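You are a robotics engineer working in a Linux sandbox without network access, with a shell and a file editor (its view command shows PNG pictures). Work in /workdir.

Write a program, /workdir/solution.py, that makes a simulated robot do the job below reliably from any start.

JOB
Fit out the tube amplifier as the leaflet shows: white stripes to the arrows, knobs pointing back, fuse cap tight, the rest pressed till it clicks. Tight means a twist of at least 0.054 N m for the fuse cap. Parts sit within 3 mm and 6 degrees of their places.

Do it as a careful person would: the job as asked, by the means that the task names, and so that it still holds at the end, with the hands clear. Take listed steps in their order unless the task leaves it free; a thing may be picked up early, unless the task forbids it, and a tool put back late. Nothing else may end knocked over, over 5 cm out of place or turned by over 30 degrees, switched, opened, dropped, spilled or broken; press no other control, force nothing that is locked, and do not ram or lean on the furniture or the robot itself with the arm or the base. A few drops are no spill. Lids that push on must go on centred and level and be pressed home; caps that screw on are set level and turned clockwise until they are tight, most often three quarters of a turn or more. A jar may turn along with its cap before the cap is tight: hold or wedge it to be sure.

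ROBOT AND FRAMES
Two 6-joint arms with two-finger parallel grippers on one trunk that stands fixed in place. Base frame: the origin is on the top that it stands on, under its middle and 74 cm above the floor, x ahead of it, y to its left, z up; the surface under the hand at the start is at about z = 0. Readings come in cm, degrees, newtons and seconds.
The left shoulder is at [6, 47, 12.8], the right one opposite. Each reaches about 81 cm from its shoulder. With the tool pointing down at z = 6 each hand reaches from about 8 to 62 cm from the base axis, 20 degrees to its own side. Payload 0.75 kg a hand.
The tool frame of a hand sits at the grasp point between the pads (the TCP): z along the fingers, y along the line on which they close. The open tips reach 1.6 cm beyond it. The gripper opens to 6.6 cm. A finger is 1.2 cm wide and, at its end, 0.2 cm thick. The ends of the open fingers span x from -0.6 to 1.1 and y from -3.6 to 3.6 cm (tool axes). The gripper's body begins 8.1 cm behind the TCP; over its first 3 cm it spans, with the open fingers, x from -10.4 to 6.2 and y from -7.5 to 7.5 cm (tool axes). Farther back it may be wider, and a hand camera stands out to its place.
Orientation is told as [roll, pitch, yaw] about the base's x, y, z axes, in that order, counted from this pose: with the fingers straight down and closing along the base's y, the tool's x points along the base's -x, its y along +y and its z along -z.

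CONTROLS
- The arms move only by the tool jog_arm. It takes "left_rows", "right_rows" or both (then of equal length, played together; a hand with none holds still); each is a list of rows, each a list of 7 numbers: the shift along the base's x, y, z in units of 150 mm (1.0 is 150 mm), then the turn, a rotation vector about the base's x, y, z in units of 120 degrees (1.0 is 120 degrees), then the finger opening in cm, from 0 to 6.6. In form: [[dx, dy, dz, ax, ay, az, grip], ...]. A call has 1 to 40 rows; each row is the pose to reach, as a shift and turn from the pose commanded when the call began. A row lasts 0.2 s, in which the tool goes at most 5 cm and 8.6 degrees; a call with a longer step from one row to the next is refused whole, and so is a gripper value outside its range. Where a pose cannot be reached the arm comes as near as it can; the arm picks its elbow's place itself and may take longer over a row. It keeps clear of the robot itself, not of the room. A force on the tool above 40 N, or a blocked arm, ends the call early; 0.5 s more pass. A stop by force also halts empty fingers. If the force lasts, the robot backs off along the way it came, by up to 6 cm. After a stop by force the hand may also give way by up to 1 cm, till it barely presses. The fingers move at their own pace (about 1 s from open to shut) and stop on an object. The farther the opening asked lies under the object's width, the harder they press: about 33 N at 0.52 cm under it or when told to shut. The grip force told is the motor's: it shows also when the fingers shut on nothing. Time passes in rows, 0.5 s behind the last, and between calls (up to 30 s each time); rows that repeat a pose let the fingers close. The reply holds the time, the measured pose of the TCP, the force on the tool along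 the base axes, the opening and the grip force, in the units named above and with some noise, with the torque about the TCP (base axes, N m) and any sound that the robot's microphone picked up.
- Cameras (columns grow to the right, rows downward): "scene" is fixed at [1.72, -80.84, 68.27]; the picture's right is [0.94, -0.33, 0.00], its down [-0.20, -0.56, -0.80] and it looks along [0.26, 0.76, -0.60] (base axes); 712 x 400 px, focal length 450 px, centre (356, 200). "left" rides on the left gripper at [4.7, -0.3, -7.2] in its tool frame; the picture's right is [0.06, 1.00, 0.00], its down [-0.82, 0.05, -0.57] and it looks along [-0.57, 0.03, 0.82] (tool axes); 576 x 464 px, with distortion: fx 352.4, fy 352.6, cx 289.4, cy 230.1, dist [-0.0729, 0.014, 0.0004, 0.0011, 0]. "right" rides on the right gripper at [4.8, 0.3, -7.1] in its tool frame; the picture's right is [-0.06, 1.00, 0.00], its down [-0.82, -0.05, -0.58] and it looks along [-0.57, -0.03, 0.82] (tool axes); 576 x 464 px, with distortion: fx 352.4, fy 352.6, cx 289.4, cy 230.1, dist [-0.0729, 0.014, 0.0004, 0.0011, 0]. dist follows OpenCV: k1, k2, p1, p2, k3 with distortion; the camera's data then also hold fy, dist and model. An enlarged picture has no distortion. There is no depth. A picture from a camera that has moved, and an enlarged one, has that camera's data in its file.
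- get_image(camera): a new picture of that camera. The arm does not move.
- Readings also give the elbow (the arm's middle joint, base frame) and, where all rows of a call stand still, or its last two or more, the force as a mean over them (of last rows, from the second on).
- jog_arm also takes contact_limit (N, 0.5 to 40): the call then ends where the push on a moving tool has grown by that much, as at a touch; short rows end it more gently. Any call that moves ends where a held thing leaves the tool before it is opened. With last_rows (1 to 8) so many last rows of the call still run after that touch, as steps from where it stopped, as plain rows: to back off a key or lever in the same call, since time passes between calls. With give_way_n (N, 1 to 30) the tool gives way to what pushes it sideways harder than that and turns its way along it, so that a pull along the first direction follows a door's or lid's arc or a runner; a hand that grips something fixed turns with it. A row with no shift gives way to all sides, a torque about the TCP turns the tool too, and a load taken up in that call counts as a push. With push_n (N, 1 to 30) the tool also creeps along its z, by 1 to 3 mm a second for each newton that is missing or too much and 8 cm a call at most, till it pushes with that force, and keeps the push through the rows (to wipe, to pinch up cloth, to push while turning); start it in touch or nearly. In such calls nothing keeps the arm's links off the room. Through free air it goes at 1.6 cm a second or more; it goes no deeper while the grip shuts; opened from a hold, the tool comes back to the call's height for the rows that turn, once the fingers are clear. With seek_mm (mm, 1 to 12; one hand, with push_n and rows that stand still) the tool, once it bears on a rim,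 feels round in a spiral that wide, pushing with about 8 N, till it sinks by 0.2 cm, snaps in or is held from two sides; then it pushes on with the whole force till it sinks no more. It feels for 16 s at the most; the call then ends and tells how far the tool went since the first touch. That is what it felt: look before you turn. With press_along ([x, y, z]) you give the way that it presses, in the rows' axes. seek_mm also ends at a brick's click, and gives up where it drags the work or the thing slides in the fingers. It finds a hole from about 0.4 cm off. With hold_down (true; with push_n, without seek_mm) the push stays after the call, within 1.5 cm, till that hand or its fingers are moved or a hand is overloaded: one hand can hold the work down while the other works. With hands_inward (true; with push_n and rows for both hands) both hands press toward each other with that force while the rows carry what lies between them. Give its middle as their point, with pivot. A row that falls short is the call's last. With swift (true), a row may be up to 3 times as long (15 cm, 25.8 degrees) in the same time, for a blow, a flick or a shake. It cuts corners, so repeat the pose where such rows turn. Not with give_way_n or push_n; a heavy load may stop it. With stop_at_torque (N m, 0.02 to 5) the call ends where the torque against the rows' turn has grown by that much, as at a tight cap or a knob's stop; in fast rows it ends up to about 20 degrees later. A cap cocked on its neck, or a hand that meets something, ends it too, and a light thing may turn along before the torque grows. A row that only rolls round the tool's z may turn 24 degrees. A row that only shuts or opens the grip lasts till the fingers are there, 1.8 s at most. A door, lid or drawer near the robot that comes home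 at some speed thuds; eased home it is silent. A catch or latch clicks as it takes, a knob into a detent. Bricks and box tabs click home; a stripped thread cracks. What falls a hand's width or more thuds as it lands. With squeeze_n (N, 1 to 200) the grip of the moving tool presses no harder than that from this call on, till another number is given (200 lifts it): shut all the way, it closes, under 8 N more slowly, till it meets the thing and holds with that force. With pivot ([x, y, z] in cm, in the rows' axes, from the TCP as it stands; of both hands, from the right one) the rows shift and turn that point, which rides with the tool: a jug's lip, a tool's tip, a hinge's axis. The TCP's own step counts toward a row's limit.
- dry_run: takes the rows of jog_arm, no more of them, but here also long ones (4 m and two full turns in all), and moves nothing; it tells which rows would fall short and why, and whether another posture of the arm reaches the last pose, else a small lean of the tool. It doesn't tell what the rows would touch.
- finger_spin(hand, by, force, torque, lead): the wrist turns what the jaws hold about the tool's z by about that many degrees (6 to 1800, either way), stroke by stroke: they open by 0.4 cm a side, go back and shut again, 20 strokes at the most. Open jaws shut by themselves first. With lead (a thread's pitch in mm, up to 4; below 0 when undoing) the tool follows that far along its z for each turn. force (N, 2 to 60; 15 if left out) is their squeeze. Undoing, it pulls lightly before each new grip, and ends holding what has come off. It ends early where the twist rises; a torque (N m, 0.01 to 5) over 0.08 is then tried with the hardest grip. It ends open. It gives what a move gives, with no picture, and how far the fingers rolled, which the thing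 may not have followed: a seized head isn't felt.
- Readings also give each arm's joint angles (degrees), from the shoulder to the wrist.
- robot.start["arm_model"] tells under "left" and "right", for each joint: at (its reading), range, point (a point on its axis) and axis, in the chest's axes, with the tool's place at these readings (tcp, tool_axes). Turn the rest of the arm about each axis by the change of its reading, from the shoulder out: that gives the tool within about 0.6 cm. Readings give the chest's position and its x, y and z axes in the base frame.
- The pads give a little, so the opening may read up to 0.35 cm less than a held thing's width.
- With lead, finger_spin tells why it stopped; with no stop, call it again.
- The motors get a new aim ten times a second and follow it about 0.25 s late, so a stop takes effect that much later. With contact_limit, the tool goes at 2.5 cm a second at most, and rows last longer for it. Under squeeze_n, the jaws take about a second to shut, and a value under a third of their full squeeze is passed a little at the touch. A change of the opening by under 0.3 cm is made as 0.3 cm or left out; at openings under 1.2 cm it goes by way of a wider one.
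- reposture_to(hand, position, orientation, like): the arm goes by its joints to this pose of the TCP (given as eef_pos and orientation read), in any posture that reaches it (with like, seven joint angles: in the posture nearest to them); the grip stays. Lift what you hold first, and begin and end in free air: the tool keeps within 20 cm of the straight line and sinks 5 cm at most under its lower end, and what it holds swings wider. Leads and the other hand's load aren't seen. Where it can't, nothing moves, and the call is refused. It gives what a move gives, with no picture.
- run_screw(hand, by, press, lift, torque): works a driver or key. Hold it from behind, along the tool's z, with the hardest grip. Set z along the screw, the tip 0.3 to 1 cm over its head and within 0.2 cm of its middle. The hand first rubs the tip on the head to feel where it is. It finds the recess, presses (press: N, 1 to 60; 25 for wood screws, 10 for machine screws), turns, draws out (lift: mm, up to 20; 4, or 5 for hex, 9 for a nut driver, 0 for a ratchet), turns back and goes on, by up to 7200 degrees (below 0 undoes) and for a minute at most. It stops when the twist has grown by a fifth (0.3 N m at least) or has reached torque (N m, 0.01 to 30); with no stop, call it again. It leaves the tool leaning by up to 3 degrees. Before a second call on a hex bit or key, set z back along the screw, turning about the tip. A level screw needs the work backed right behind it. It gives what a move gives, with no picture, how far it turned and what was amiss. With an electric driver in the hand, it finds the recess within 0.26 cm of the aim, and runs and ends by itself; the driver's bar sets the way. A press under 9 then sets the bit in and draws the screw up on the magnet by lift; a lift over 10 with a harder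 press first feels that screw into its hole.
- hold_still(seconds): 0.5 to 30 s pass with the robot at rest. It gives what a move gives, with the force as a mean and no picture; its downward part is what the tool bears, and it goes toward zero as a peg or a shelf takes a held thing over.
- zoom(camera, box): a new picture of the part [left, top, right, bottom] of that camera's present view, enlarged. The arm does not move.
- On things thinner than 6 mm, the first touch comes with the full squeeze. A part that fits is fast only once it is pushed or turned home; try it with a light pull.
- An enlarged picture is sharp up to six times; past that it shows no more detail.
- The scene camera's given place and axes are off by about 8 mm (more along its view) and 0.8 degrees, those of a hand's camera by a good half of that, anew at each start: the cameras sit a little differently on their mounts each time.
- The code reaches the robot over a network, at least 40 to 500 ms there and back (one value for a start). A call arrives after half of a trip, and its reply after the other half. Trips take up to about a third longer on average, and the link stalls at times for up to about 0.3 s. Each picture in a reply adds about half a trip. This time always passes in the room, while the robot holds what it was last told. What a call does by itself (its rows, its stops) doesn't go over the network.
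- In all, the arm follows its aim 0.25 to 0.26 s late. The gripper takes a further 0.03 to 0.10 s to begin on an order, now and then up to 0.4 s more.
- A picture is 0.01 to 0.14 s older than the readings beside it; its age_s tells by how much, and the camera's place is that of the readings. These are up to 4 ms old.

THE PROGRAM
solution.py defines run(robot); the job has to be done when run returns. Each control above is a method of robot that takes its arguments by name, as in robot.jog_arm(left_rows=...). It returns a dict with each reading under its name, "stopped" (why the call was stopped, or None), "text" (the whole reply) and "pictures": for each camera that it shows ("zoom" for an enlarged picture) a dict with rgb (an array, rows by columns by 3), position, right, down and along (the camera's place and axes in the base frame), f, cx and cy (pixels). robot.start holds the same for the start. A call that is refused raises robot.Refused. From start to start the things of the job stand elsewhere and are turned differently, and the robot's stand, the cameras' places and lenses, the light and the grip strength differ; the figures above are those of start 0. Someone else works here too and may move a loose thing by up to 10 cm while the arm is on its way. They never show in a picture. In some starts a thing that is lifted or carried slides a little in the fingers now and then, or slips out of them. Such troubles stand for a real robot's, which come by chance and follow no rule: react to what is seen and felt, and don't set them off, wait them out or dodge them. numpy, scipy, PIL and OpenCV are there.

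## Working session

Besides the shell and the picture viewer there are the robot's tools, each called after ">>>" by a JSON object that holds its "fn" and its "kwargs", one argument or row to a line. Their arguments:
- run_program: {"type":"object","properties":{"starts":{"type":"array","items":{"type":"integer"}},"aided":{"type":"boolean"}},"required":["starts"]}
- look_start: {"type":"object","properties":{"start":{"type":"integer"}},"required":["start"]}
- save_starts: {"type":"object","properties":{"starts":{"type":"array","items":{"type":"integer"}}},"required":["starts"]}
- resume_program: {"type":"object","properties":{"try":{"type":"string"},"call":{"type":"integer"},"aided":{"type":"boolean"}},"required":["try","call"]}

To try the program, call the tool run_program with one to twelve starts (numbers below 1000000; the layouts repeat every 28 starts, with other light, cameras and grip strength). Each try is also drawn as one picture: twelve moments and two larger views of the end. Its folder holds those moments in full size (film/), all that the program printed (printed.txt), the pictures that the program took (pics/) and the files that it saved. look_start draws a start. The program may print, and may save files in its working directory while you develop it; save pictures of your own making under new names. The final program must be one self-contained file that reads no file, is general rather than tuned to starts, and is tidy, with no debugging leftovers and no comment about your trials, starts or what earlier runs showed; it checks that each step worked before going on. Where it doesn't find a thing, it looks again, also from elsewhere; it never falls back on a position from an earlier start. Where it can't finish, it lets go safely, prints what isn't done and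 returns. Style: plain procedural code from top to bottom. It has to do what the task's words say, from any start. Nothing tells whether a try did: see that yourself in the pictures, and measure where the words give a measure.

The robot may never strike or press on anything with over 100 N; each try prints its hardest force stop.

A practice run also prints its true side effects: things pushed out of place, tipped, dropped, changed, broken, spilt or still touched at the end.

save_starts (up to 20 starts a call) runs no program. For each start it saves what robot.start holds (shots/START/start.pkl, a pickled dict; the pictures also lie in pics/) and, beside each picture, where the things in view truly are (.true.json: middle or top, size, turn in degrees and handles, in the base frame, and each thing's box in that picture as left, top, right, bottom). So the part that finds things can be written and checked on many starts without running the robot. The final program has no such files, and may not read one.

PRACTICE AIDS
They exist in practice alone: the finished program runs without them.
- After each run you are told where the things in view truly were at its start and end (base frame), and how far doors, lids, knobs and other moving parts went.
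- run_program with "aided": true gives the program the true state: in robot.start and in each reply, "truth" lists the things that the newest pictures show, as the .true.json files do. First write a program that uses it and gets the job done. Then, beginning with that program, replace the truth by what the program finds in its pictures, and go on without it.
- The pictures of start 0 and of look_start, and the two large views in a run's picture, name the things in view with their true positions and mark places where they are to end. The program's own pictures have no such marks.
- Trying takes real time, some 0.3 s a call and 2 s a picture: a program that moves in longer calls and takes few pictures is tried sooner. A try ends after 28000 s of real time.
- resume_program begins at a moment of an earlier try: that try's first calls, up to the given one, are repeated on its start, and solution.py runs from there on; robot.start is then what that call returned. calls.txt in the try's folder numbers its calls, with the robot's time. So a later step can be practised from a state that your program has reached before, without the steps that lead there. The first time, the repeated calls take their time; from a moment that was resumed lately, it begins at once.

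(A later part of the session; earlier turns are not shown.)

```bash
cd /workdir && ls -la . src dev && wc -l src/* && cat src/01_geometry.py src/02_space.py
```

```text
.:
total 124
drwxr-xr-x  9 agent agent  4096 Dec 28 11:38 .
drwxr-xr-x 22 root  root   4096 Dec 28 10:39 ..
-rw-r--r--  1 agent agent    46 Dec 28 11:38 .gitignore
drwxr-xr-x  2 agent agent  4096 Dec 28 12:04 dev
drwxr-xr-x  2 agent agent  4096 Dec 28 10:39 pics
drwxr-xr-x 34 agent agent  4096 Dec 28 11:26 runs
drwxr-xr-x 42 agent agent  4096 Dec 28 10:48 shots
-rw-r--r--  1 agent agent 81075 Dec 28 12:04 solution.py
drwxr-xr-x  2 agent agent  4096 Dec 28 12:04 src
drwxr-xr-x  3 agent agent  4096 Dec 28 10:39 start0
drwxr-xr-x  2 agent agent  4096 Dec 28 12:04 view

dev:
total 5296
drwxr-xr-x 2 agent agent    4096 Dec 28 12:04 .
drwxr-xr-x 9 agent agent    4096 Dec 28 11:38 ..
-rwxr-xr-x 1 agent agent     367 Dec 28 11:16 build.sh
-rw-r--r-- 1 agent agent   47122 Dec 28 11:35 closeups.pkl
-rw-r--r-- 1 agent agent     611 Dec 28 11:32 data.py
-rw-r--r-- 1 agent agent    1273 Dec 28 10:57 dl.py
-rw-r--r-- 1 agent agent     712 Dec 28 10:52 e1.py
-rw-r--r-- 1 agent agent     893 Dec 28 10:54 e2.py
-rw-r--r-- 1 agent agent    2873 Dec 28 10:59 e3.py
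-rw-r--r-- 1 agent agent    2084 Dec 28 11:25 e4.py
-rw-r--r-- 1 agent agent    3255 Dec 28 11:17 fake.py
-rw-r--r-- 1 agent agent   54180 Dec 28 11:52 fit.pkl
-rw-r--r-- 1 agent agent   43931 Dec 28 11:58 fit2.pkl
-rw-r--r-- 1 agent agent    1717 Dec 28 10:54 kin.py
-rw-r--r-- 1 agent agent    2151 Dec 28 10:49 lay.py
-rw-r--r-- 1 agent agent   81075 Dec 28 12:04 lib.py
-rw-r--r-- 1 agent agent     941 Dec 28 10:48 mont.py
-rw-r--r-- 1 agent agent     758 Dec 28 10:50 mt.py
-rw-r--r-- 1 agent agent   26368 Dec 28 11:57 res.pkl
-rw-r--r-- 1 agent agent 1729471 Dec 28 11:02 sfm.pkl
-rw-r--r-- 1 agent agent    5904 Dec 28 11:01 sfm.py
-rw-r--r-- 1 agent agent 1611867 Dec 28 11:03 sfm2.pkl
-rw-r--r-- 1 agent agent 1612350 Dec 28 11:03 sfm3.pkl
-rw-r--r-- 1 agent agent     578 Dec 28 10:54 t1.py
-rw-r--r-- 1 agent agent     515 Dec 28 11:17 t10.py
-rw-r--r-- 1 agent agent     795 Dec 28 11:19 t11.py
-rw-r--r-- 1 agent agent     552 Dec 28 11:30 t12.py
-rw-r--r-- 1 agent agent     484 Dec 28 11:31 t13.py
-rw-r--r-- 1 agent agent     721 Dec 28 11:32 t14.py
-rw-r--r-- 1 agent agent    1024 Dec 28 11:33 t15.py
-rw-r--r-- 1 agent agent    1693 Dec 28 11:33 t16.py
-rw-r--r-- 1 agent agent     714 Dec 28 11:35 t17.py
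-rw-r--r-- 1 agent agent    1374 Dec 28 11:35 t18.py
-rw-r--r-- 1 agent agent     692 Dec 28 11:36 t19.py
-rw-r--r-- 1 agent agent     398 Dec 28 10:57 t2.py
-rw-r--r-- 1 agent agent    1765 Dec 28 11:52 t20.py
-rw-r--r-- 1 agent agent    2195 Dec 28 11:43 t21.py
-rw-r--r-- 1 agent agent    1266 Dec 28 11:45 t22.py
-rw-r--r-- 1 agent agent     933 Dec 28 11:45 t23.py
-rw-r--r-- 1 agent agent     889 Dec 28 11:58 t24.py
-rw-r--r-- 1 agent agent     973 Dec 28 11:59 t25.py
-rw-r--r-- 1 agent agent    2120 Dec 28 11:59 t26.py
-rw-r--r-- 1 agent agent     997 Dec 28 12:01 t27.py
-rw-r--r-- 1 agent agent     540 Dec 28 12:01 t28.py
-rw-r--r-- 1 agent agent    1178 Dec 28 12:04 t29.py
-rw-r--r-- 1 agent agent     603 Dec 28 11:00 t3.py
-rw-r--r-- 1 agent agent    1338 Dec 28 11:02 t4.py
-rw-r--r-- 1 agent agent    2422 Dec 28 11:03 t5.py
-rw-r--r-- 1 agent agent     192 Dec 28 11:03 t6.py
-rw-r--r-- 1 agent agent    3233 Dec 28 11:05 t7.py
-rw-r--r-- 1 agent agent    4047 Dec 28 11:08 t8.py
-rw-r--r-- 1 agent agent    1442 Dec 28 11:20 t9.py
-rw-r--r-- 1 agent agent     859 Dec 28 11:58 viz.py
-rw-r--r-- 1 agent agent    1731 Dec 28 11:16 wrap.py
-rw-r--r-- 1 agent agent    2716 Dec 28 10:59 x2.py
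-rw-r--r-- 1 agent agent    1875 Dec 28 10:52 xlib.py

src:
total 108
drwxr-xr-x 2 agent agent  4096 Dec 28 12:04 .
drwxr-xr-x 9 agent agent  4096 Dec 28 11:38 ..
-rw-r--r-- 1 agent agent  6538 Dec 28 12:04 01_geometry.py
-rw-r--r-- 1 agent agent  6193 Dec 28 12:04 02_space.py
-rw-r--r-- 1 agent agent  7574 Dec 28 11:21 03_motion.py
-rw-r--r-- 1 agent agent  4978 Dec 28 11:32 04_pictures.py
-rw-r--r-- 1 agent agent 11798 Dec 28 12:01 05_chassis.py
-rw-r--r-- 1 agent agent  5807 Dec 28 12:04 06_parts.py
-rw-r--r-- 1 agent agent  9657 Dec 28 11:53 07_finding.py
-rw-r--r-- 1 agent agent  8979 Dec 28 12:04 08_fitting.py
-rw-r--r-- 1 agent agent  4821 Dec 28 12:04 09_setup.py
-rw-r--r-- 1 agent agent  7778 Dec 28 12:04 10_looking.py
-rw-r--r-- 1 agent agent  6952 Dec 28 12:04 11_planning.py
  176 src/01_geometry.py
  130 src/02_space.py
  160 src/03_motion.py
  101 src/04_pictures.py
  218 src/05_chassis.py
  112 src/06_parts.py
  176 src/07_finding.py
  149 src/08_fitting.py
  100 src/09_setup.py
  135 src/10_looking.py
  132 src/11_planning.py
 1589 total
"""Fit out the tube amplifier with two arms and their hand cameras.

The arms are first calibrated on the lettering of the chassis and the table is surveyed. Each part is
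then found, picked up, passed to the other hand where reach or grasp ask for it, measured in the
fingers, pressed or screwed home and checked. Lengths are in cm, angles in radians, poses 4x4 matrices.
"""
import itertools

import cv2
import numpy as np
from scipy.sparse.csgraph import dijkstra
from scipy.spatial.transform import Rotation

DEG = np.pi / 180
X, Y, Z = 0, 1, 2
HANDS = ('left', 'right')
OTHER = {'left': 'right', 'right': 'left'}
RANDOM = np.random.default_rng(1)
cv2.setNumThreads(1)

world = {}  # all that is known about the robot and the table; filled in by begin()


class Setback(Exception):
    """A step did not work out; the message tells what was seen or felt."""


# ---------------------------------------------------------------- poses

def turn(axis, angle):
    """Rotation about a coordinate axis; an array of angles gives an array of poses."""
    angle = np.asarray(angle, float)
    pose = np.zeros(angle.shape + (4, 4)) + np.eye(4)
    i, j = (axis + 1) % 3, (axis + 2) % 3
    pose[..., i, i] = pose[..., j, j] = np.cos(angle)
    pose[..., j, i] = np.sin(angle)
    pose[..., i, j] = -np.sin(angle)
    return pose


def shift(x, y, z):
    offset = np.stack(np.broadcast_arrays(x, y, z), -1)
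    pose = np.zeros(offset.shape[:-1] + (4, 4)) + np.eye(4)
    pose[..., :3, 3] = offset
    return pose


def frame(rotation, origin):
    pose = np.zeros(np.shape(rotation)[:-2] + (4, 4)) + np.eye(4)
    pose[..., :3, :3] = rotation
    pose[..., :3, 3] = origin
    return pose


def inverse(pose):
    back = np.swapaxes(pose[..., :3, :3], -1, -2)
    return frame(back, -(back @ pose[..., :3, 3:])[..., 0])


def nudge(step):
    """Pose from six numbers: a rotation vector and a shift."""
    step = np.asarray(step, float)
    return frame(Rotation.from_rotvec(step[..., :3]).as_matrix(), step[..., 3:])


def rotation_vector(pose):
    return Rotation.from_matrix(pose[..., :3, :3]).as_rotvec()


def difference(a, b):
    """Rotation vector and shift, in base axes, that lead from pose a to pose b."""
    return np.concatenate([rotation_vector(b @ inverse(a)), b[..., :3, 3] - a[..., :3, 3]], -1)


def apply(pose, points):
    """Points (n, 3) carried by one pose or by each of an array of poses."""
    points = np.asarray(points, float)
    if points.ndim == 1:
        return pose[..., :3, :3] @ points + pose[..., :3, 3]
    return points @ np.swapaxes(pose[..., :3, :3], -1, -2) + pose[..., None, :3, 3]


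def length(vectors):
    return np.sqrt(np.square(vectors).sum(-1))


def unit(vectors):
    return vectors / np.maximum(length(vectors), 1e-9)[..., None]


def wrap(angle):
    return (angle + np.pi) % (2 * np.pi) - np.pi


def heading(vector):
    return np.arctan2(vector[..., Y], vector[..., X])


def angle_between(a, b):
    return np.arccos(np.clip((unit(a) * unit(b)).sum(-1), -1, 1))


def grid(*values):
    """All combinations of the values, as one flat array for each."""
    return [a.ravel() for a in np.meshgrid(*values, indexing='ij')]


def solve(residuals, size, rounds=6, outlier=2.0, start=None):
    """Robust Gauss-Newton fit of parameters with a unit normal prior; gives them and their covariance."""
    values = np.zeros(size) if start is None else start
    for _ in range(rounds):
        now = residuals(values)
        slope = np.array([residuals(values + 1e-3 * e) - now for e in np.eye(size)]).T / 1e-3
        weight = 1 / (1 + (now / outlier) ** 2)
        normal = slope.T @ (slope * weight[:, None]) + np.eye(size)
        values = values - np.linalg.solve(normal, slope.T @ (weight * now) + values)
    return values, np.linalg.inv(normal)


# ---------------------------------------------------------------- kinematics

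UPPER_ARM, ELBOW_STEP, FOREARM, HAND_LENGTH = 30.0, 5.955, 30.0, 19.97
SHOULDER = {'left': np.array([6, 47, 12.8]), 'right': np.array([6, -47, 12.8])}
JOINT_SIGN = {'left': np.array([-1, 1, 1, -1, 1, -1]), 'right': np.ones(6)}
JOINT_LOW = np.array([-150, -98, 16, -168, 12, -168]) * DEG
JOINT_HIGH = np.array([150, 66, 170, 168, 120, 168]) * DEG
JOINT_PLAY = np.array([0.22, 0.5, 0.45, 0.15, 0.13, 0.3]) * DEG
FINGERS_DOWN = turn(Y, np.pi)


def links(hand, q):
    """Poses of upper arm, forearm and tool as the motors would tell them."""
    upper = shift(*SHOULDER[hand]) @ turn(Z, q[..., 0]) @ turn(Y, q[..., 1])
    fore = upper @ shift(ELBOW_STEP, 0, UPPER_ARM) @ turn(Y, q[..., 2])
    wrist = fore @ shift(0, 0, FOREARM) @ turn(Z, q[..., 3]) @ turn(Y, q[..., 4]) @ turn(Z, q[..., 5])
    return upper, fore, wrist @ shift(0, 0, HAND_LENGTH)


def true_links(hand, q):
    arm = world[hand]
    upper, fore, tool = (arm['base'] @ link for link in links(hand, q + arm['offset']))
    return upper, fore, tool @ arm['fingers']


def tool_pose(hand, q=None):
    """Where the tool truly is at these joint readings, or now."""
    return true_links(hand, world[hand]['q'] if q is None else q)[2]


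def joints_for(hand, pose):
    """Joint readings that bring the tool truly to the pose, and whether they are within reach."""
    pose = inverse(world[hand]['base']) @ pose @ inverse(world[hand]['fingers'])
    wrist = pose[..., :3, 3] - HAND_LENGTH * pose[..., :3, 2] - SHOULDER[hand]
    upper, lean = np.hypot(UPPER_ARM, ELBOW_STEP), np.arctan2(ELBOW_STEP, UPPER_ARM)
    cosine = (length(wrist) ** 2 - upper ** 2 - FOREARM ** 2) / (2 * upper * FOREARM)
    bend = np.arccos(np.clip(cosine, -1, 1))
    waist = heading(wrist)
    shoulder = (np.arctan2(length(wrist[..., :2]), wrist[..., Z]) - lean
                - np.arctan2(FOREARM * np.sin(bend), upper + FOREARM * np.cos(bend)))
    rest = turn(Y, -shoulder - bend - lean) @ turn(Z, -waist) @ pose
    q = np.stack([waist, shoulder, bend + lean, heading(rest[..., :3, 2]), np.arccos(np.clip(rest[..., 2, 2], -1, 1)),
                  np.arctan2(rest[..., 2, 1], -rest[..., 2, 0])], -1) - world[hand]['offset']
    return q, (joint_margin(q) > 0) & (cosine < np.cos(12 * DEG))


def joint_margin(q):
    return np.minimum(q - JOINT_LOW, JOINT_HIGH - q).min(-1)


def refine_joints(hand, q, told, precision):
    """Sharpen coarse joint readings with the finer tool pose that is told beside them."""
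    def residuals(step):
        return difference(links(hand, q + step * 0.3 * DEG)[2], told) / np.repeat(precision, 3)
    return q + solve(residuals, 6, rounds=2, outlier=1e6)[0] * 0.3 * DEG


# ---------------------------------------------------------------- room to move

OPEN = 6.6
FINGER_TIP = 1.6
BODY_BALLS = np.array([(0, y, -9.5, 1.9) for y in range(-6, 7, 2)] + [
    (5, 0, -8.4, 1.3), (3, 0, -9.2, 1.3), (-8.8, -0.8, -11.3, 2.9), (-8.8, 0.8, -11.3, 2.9), (-5, 0, -12.5, 2),
    (0, 0, -12.5, 3.3), (0, 0, -16.5, 3)], float)
UPPER_BALLS = np.array([(0, 0, z, 4) for z in (5, 11, 17, 23, 29)], float)
FORE_BALLS = np.array([(0, 0, z, radius) for z, radius in ((30, 4.2), (26, 4), (22, 3.7), (17, 3.7), (12, 4), (6, 5), (0, 5.5))])
ARM_BALL_COUNT = len(FORE_BALLS) + len(UPPER_BALLS)
TABLE_LEFT, TABLE_BACK = 59, 72  # walls may stand right behind these edges


def finger_balls(opening, dense=False):
    """Both fingers as balls (x, y, z, radius) in the tool frame."""
    height = np.array([0.15, 0.55, 1.1, 1.8, 2.7, 3.9, 5.3, 6.8, 8.4])
    radius = np.array([0.15, 0.22, 0.32, 0.45, 0.6, 0.78, 0.95, 0.95, 0.9])
    if dense:
        height, radius = (np.interp(np.arange(0, 8.1, 0.25), np.arange(9), values) for values in (height, radius))
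    across = np.minimum(0.65 + 0.3 * height, 2.75) - radius
    rails = np.linspace(-1, 1, 5 if dense else 3)
    return np.vstack([np.c_[0.1 + rail * across, side * (opening / 2 + 0.08 * height + radius), FINGER_TIP - height, radius]
                      [:4 if rail == 0 and not dense else None] for side in (-1, 1) for rail in rails])


def gripper_balls(opening):
    return np.vstack([finger_balls(opening), BODY_BALLS])


def carry(pose, balls):
    """Balls carried by one pose or by each of an array of poses."""
    centres = apply(pose, balls[:, :3])
    return np.concatenate([centres, np.broadcast_to(balls[:, 3:], centres.shape[:-1] + (1,))], -1)


def arm_balls(hand, q=None, opening=None, load=None):
    """An arm as balls in the base frame, the gripper's (and its load's) first."""
    upper, fore, tool = true_links(hand, world[hand]['q'] if q is None else q)
    front = gripper_balls(world[hand]['width'] if opening is None else opening)
    front = front if load is None else np.vstack([front, load])
    return np.concatenate([carry(tool, front), carry(fore, FORE_BALLS), carry(upper, UPPER_BALLS)], -2)


def box(pose, half):
    return {'pose': pose, 'into': inverse(pose), 'half': np.array(half, float), 'round': False}


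def cylinder(pose, radius, low, high):
    return dict(box(pose @ shift(0, 0, (low + high) / 2), (radius, radius, (high - low) / 2)), round=True)


def distance_to(solid, points):
    """Signed distance of points from a box or cylinder."""
    local = np.abs(points @ solid['into'][:3, :3].T + solid['into'][:3, 3])
    if solid['round']:
        local[..., X] = np.hypot(local[..., X], local[..., Y])
        local[..., Y] = -1e3
    local -= solid['half']
    x, y, z = local[..., X], local[..., Y], local[..., Z]
    outside = np.sqrt(np.maximum(x, 0) ** 2 + np.maximum(y, 0) ** 2 + np.maximum(z, 0) ** 2)
    return outside + np.minimum(np.maximum(np.maximum(x, y), z), 0)


def gap_to_solids(balls, solids, enough=4.0):
    """Least distance of each set of balls from the solids; more than `enough` is not told apart."""
    gap = np.full(balls.shape[:-1], enough)
    centres, radius = balls[..., :3].reshape(-1, 3), balls[..., 3].ravel()
    lowest = centres[:, Z] - radius - enough
    for solid in solids:
        extent = np.abs(solid['pose'][:3, :3]) @ solid['half']
        near = np.flatnonzero(lowest < solid['pose'][Z, 3] + extent[Z])
        for axis in (X, Y):
            near = near[np.abs(centres[near, axis] - solid['pose'][axis, 3]) < extent[axis] + radius[near] + enough]
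        gap.flat[near] = np.minimum(gap.flat[near], distance_to(solid, centres[near]) - radius[near])
    return gap.min(-1)


def gap_at(points, solids):
    return gap_to_solids(np.concatenate([points, 0 * points[..., :1]], -1)[..., None, :], solids)


def gap_between(a, b):
    """Least distance between sets of balls; leading dimensions broadcast."""
    a, b = a.astype(np.float32), b.astype(np.float32)
    square = (np.square(a[..., :3]).sum(-1)[..., None] + np.square(b[..., :3]).sum(-1)[..., None, :]
              - 2 * a[..., :3] @ np.swapaxes(b[..., :3], -1, -2))
    return (np.sqrt(np.maximum(square, 0)) - a[..., 3, None] - b[..., None, :, 3]).min((-1, -2))


def robot_stand():
    """The arms' pedestals and the post between them."""
    solids = [cylinder(np.eye(4), 5.2, 0, 5.5), cylinder(np.eye(4), 4.2, 0, 13), cylinder(shift(-12, 0, 0), 9, 54, 76),
              cylinder(shift(0.5, 0, 11) @ turn(Y, -21 * DEG), 3.5, 0, 55)]
    for x, y, _ in SHOULDER.values():
        solids += [cylinder(shift(x, y, 0), 11, 0, 1), cylinder(shift(x, y, 0), 6.5, 0, 17)]
    return solids


def surroundings(without=()):
    """Everything on the table as boxes and cylinders, leaving out the given parts."""
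    solids = robot_stand() + world['fixtures']
    for part in world['parts']:
        if part['holder'] is None and not any(part is other for other in without):
            solids += part_solids(part['kind'], part['pose'])
    return solids


def load_of(hand):
    """The held part as balls in the tool frame, if there is one."""
    for part in world['parts']:
        if part['holder'] == hand:
            return carry(part['in_tool'], part_balls(part['kind']))
    return None


def clearance(hand, q, solids, opening=None, load=None, other=True):
    """Least distance of an arm from the solids, the table, itself and the other arm, for each row of q."""
    gaps = []
    for some in np.array_split(q.reshape(-1, 6), q.size // 1200 + 1):
        balls = arm_balls(hand, some, opening, load)
        front, _, behind = np.split(balls, [-ARM_BALL_COUNT, 2 - ARM_BALL_COUNT], axis=1)
        walls = np.minimum(np.minimum(TABLE_BACK - balls[..., X], TABLE_LEFT - balls[..., Y]), balls[..., Z])
        gap = np.minimum(gap_to_solids(balls[:, :-len(UPPER_BALLS)], solids), (walls - balls[..., 3]).min(-1))
        gap = np.minimum(gap, gap_between(front, behind))
        if other:
            gap = np.minimum(gap, gap_between(balls, arm_balls(OTHER[hand], load=load_of(OTHER[hand]))))
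        gaps.append(gap)
    return np.concatenate(gaps).reshape(q.shape[:-1])
```

```bash
cd /workdir && cat src/03_motion.py src/04_pictures.py
```

```text
# ---------------------------------------------------------------- motion

REST = np.array([0, -40, 110, 0, 100, 0]) * DEG
REST_ROWS = 4  # rows that the joints need to creep to their aim


def take_readings(reply):
    """Note where the arms are."""
    for hand in HANDS:
        arm = world[hand]
        q = np.array(reply[hand + '_joint angles'])[[0, 1, 3, 4, 5, 6]] * DEG * JOINT_SIGN[hand]
        told = frame(Rotation.from_euler('xyz', reply[hand + '_orientation'], degrees=True).as_matrix()
                     @ FINGERS_DOWN[:3, :3], reply[hand + '_eef_pos'])
        arm['q'] = refine_joints(hand, q, told, (0.05 * DEG, 0.01))
        arm['width'] = reply[hand + '_width']
        arm['force'] = np.array(reply[hand + '_force'])
    return reply


def command_for(hand, q, lead):
    """The pose to command so that the soft joints, sagging under the arm's weight, come to rest at q."""
    fore = q[..., 1] + q[..., 2]
    hand_reach = np.sin(fore) * np.cos(q[..., 4]) + np.cos(fore) * np.sin(q[..., 4]) * np.cos(q[..., 3])
    elbow = 0.55 * np.sin(fore) + 0.11 * hand_reach
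    sag = np.zeros(q.shape)
    sag[..., 1], sag[..., 2] = elbow + np.sin(q[..., 1] + 0.2), elbow
    return links(hand, q + lead - sag * DEG)[2]


def jog(hand, path, **options):
    """Command a list of joint positions, each joint leading by its play in the way that it goes."""
    arm = world[hand]
    leads = [arm['lead']]
    for step in np.diff([arm['q']] + list(path), axis=0):
        leads.append(np.clip(leads[-1] + 8 * step, -JOINT_PLAY, JOINT_PLAY))
    steps = difference(command_for(hand, arm['q'], arm['lead']), command_for(hand, np.array(path), leads[1:]))
    rows = np.c_[steps[:, 3:] / 15, steps[:, :3] / (120 * DEG), np.full(len(steps), arm['grip'])]
    reply = take_readings(world['robot'].jog_arm(**{hand + '_rows': rows.tolist()}, **options))
    arm['lead'] = np.clip(path[-1] + leads[-1] - arm['q'], -JOINT_PLAY, JOINT_PLAY) * (not reply['stopped'])
    return reply


def in_steps(hand, start, goal, stride):
    """Joint positions on the straight way from start (left out) to goal, at most a stride of the tool apart."""
    fine = start + (goal - start) * np.linspace(0, 1, 21)[:, None]
    tools = links(hand, fine)[2]
    steps = difference(tools[:-1], tools[1:])
    count = int(20 * max(length(steps[:, 3:]).max() / stride, length(steps[:, :3]).max() / (6.5 * DEG))) + 1
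    return start + (goal - start) * np.linspace(0, 1, count + 1)[1:, None]


def follow(hand, corners, stride=3.5):
    """Go through the joint positions in straight lines; a stop on the way is a setback."""
    for corner in corners:
        for _ in range(8):
            path = in_steps(hand, world[hand]['q'], corner, stride)
            reply = jog(hand, list(path[:24]) + [path[:24][-1]] * REST_ROWS)
            if reply['stopped']:
                raise Setback(f"the {hand} arm was stopped: {reply['stopped']}")
            if len(path) <= 24:
                break
        off = difference(tool_pose(hand), tool_pose(hand, corner))
        if length(off[:3]) > 8 * DEG or length(off[3:]) > 3.5:
            raise Setback(f'the {hand} arm fell short of its aim')


def way_is_clear(hand, start, goal, solids, margin):
    path, load = in_steps(hand, start, goal, 1.2), load_of(hand)
    return all(clearance(hand, some, solids, load=load).min() > margin for some in (path[len(path) // 12::6], path))


def find_way(hand, start, goal, margin=1.5):
    """Corners of a free way between two joint positions, through a roadmap whose edges are tried when needed."""
    solids, load, ends = surroundings(), load_of(hand), np.array([start, goal])
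    margins = np.minimum(margin, 0.8 * clearance(hand, ends, solids, load=load) - 0.02)
    if way_is_clear(hand, start, goal, solids, margin):
        return [goal]
    tools = tool_pose(hand, ends)[:, None]
    steps = np.array([2, 5, 10, 16])
    escapes = np.concatenate([shift(0, 0, steps) @ tools, tools @ shift(0, 0, -steps)], 1).reshape(-1, 4, 4)
    escapes, ok = joints_for(hand, escapes)
    share, spread = RANDOM.uniform(0, 1, (300, 1)).round(1), RANDOM.uniform(5, 40, (300, 1)) * DEG
    scatter = start + share * (goal - start) + spread * RANDOM.normal([0, -0.4, -0.2, 0, 0, 0], 0.7, (300, 6))
    nodes = np.vstack([escapes[ok], np.clip(scatter, JOINT_LOW, JOINT_HIGH)])
    nodes = np.vstack([ends, nodes[clearance(hand, nodes, solids, load=load) > margin + 0.2]])
    margins = np.r_[margins, np.full(len(nodes) - 2, margin)]
    cost = length((nodes[:, None] - nodes) * [2, 2, 1.5, 0.7, 0.7, 0.5]) ** 1.4 + 0.15
    tried = np.zeros(cost.shape, bool)
    for _ in range(150):
        before, route = dijkstra(cost, indices=1, return_predecessors=True)[1], [0]
        while route[-1] > -1 and route[-1] != 1:
            route.append(before[route[-1]])
        if route[-1] != 1:
            break
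        for a, b in zip(route, route[1:]):
            if not tried[a, b] and not way_is_clear(hand, nodes[a], nodes[b], solids, min(margins[a], margins[b])):
                cost[a, b] = cost[b, a] = np.inf
                break
            tried[a, b] = True
        else:
            return shortened(hand, list(nodes[route]), solids, margin)
    return None


def shortened(hand, corners, solids, margin):
    """The corners after the first, without those that can be cut."""
    kept = corners[:1]
    for corner, after in zip(corners[1:], corners[2:]):
        if not way_is_clear(hand, kept[-1], after, solids, margin):
            kept.append(corner)
    return kept[1:] + corners[-1:]


def travel(hand, goal):
    """Go to a joint position round whatever is in the way; the other arm makes room if it has to."""
    way = find_way(hand, world[hand]['q'], goal)
    if way is None and np.abs(world[OTHER[hand]]['q'] - REST).max() > 5 * DEG and goal is not REST:
        travel(OTHER[hand], REST)
        way = find_way(hand, world[hand]['q'], goal)
    if way is None:
        raise Setback(f'there is no free way for the {hand} arm')
    follow(hand, way)


def line_to(hand, goal, stride):
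    """Joint positions that lead the tool in a straight line from where it is to a pose."""
    start = tool_pose(hand)
    step = difference(start, goal)
    count = int(max(length(step[3:]) / stride, length(step[:3]) / (5 * DEG))) + 1
    share = np.linspace(0, 1, count + 1)[1:, None]
    poses = frame(nudge(step * share)[:, :3, :3] @ start[:3, :3], start[:3, 3] + step[3:] * share)
    path = joints_for(hand, poses)[0]
    if np.abs(np.diff(np.vstack([world[hand]['q'], path]), axis=0)).max() > 35 * DEG:
        raise Setback(f'the {hand} arm cannot go straight there')
    return list(path)


def glide(hand, goal, stride=1.5, **options):
    """Move the tool in a straight line."""
    path = line_to(hand, goal, stride)
    return jog(hand, path + path[-1:] * REST_ROWS, **options)


def settle(hand, goal, within=0.06, point=(0, 0, 0), tries=6):
    """Correct the tool's pose until a point that rides with it is where it should be; gives what is left."""
    for remaining in range(tries, -1, -1):
        now = tool_pose(hand)
        off = max(length(apply(goal, point) - apply(now, point)), 5 * length(difference(now, goal)[:3]))
        if off < within or remaining == 0:
            return off
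        glide(hand, goal)


def set_fingers(hand, opening, **options):
    """Open or shut the fingers and wait for them; gives the width that they reach."""
    world[hand]['grip'] = float(np.clip(opening, 0, OPEN))
    jog(hand, [world[hand]['q']] * 3, **options)
    return world[hand]['width']


# ---------------------------------------------------------------- pictures

def told_camera_pose(picture):
    axes = np.array([picture['right'], picture['down'], picture['along']]).T
    return frame(Rotation.from_matrix(axes).as_matrix(), picture['position'])


def camera_pose(hand, q):
    return tool_pose(hand, q) @ world[hand]['mount']


def project(picture, points, pose=None):
    """Pixels at which points in the base frame appear."""
    pose = picture['pose'] if pose is None else pose
    local = (np.asarray(points) - pose[:3, 3]) @ pose[:3, :3]
    depth = np.maximum(local[..., Z], 0.01)
    x, y = local[..., X] / depth, local[..., Y] / depth
    if 'dist' in picture:
        k1, k2, p1, p2, _ = picture['dist']
        square = np.minimum(x * x + y * y, 3)
        radial = 1 + k1 * square + k2 * square ** 2
        x, y = (x * radial + 2 * p1 * x * y + p2 * (square + 2 * x * x),
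                y * radial + 2 * p2 * x * y + p1 * (square + 2 * y * y))
    return np.stack([picture['cx'] + picture['f'] * x, picture['cy'] + picture.get('fy', picture['f']) * y], -1)


def inside(picture, pixels, border=1):
    height, width = picture['rgb'].shape[:2]
    return ((pixels[..., 0] >= border) & (pixels[..., 0] < width - 1 - border)
            & (pixels[..., 1] >= border) & (pixels[..., 1] < height - 1 - border))


def sample(image, pixels):
    """Image values at an array of pixel positions."""
    flat = np.clip(pixels, -9, 9999).reshape(-1, 2).astype(np.float32)
    padded = np.resize(flat, (len(flat) // 1024 + 1, 1024, 2))
    values = cv2.remap(image, padded, None, cv2.INTER_LINEAR, borderMode=cv2.BORDER_REPLICATE)
    return values.reshape((-1,) + image.shape[2:])[:len(flat)].reshape(pixels.shape[:-1] + image.shape[2:])


def take_picture(hand, around=None, radius=None):
    """A picture from a hand's camera, enlarged about a ball of the given centre and radius if there is one."""
    arm = world[hand]
    if around is None:
        picture = world['robot'].get_image(camera=hand)['pictures'][hand]
    else:
        pose = camera_pose(hand, arm['q'])
        size = np.array(arm['lens']['rgb'].shape[1::-1])
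        half = np.clip(arm['lens']['f'] * radius / length(around - pose[:3, 3]) / size[1], 1 / 12, 1 / 2) * size
        middle = np.clip(project(arm['lens'], around, pose), half, size - half)
        corners = np.r_[middle - half, middle + half].round().astype(int).tolist()
        picture = world['robot'].zoom(camera=hand, box=corners)['pictures']['zoom']
    told = told_camera_pose(picture) @ inverse(arm['told_mount'])
    arm['q'] = refine_joints(hand, arm['q'], told, (0.01 * DEG, 0.01))
    return dict(picture, hand=hand, q=arm['q'], pose=camera_pose(hand, arm['q']),
                stance={h: (world[h]['q'], world[h]['width']) for h in HANDS})


def cameras_looking(target, distance, slant, azimuth, roll):
    """Camera poses that have the target a little above the picture's middle, clear of the fingers."""
    return (shift(*target) @ turn(Z, azimuth) @ turn(Y, slant) @ shift(0, 0, distance) @ turn(Y, np.pi)
            @ turn(Z, roll) @ turn(X, -8 * DEG))


def viewpoints(hand, cameras, margin=2.0, other=True):
    """Those of the camera poses that the hand can take: their indices and joint positions."""
    q, ok = joints_for(hand, cameras @ inverse(world[hand]['mount']))
    index = np.flatnonzero(ok)
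    index = index[clearance(hand, q[index], surroundings(), OPEN, load_of(hand), other) > margin]
    return index, q[index]


def outline_mask(picture, balls, grow=0.0):
    """Pixels covered by the convex hull of some balls; those beside or behind the camera are left out."""
    pose = picture['pose']
    mask = np.zeros(picture['rgb'].shape[:2], np.uint8)
    angles = np.arange(0, 360, 30) * DEG
    sight = unit(balls[:, :3] - pose[:3, 3])
    across = unit(np.cross(sight, pose[:3, Y]))
    rims = balls[:, None, :3] + (balls[:, 3] + grow)[:, None, None] * (
        np.cos(angles)[:, None] * across[:, None] + np.sin(angles)[:, None] * np.cross(sight, across)[:, None])
    rims = rims[unit(rims - pose[:3, 3]) @ pose[:3, Z] > 0.3]
    if len(rims) > 2:
        cv2.fillConvexPoly(mask, cv2.convexHull(project(picture, rims).round().astype(np.int32)), 1)
    return mask > 0


def robot_mask(picture, grow=0.15):
    """Pixels in which the robot's fingers and arms hide the scene."""
    if 'robot' not in picture:
        picture['robot'] = np.zeros(picture['rgb'].shape[:2], bool)
        for hand, (q, width) in picture['stance'].items():
            fingers = np.split(carry(tool_pose(hand, q), finger_balls(width)), 2)
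            for finger in fingers:
                picture['robot'] |= outline_mask(picture, finger, grow)
            others = arm_balls(hand, q, width)[2 * len(fingers[0]):]
            for ball in others[len(BODY_BALLS) if hand == picture['hand'] else 0:]:
                picture['robot'] |= outline_mask(picture, ball[None], 1.0)
    return picture['robot']
```

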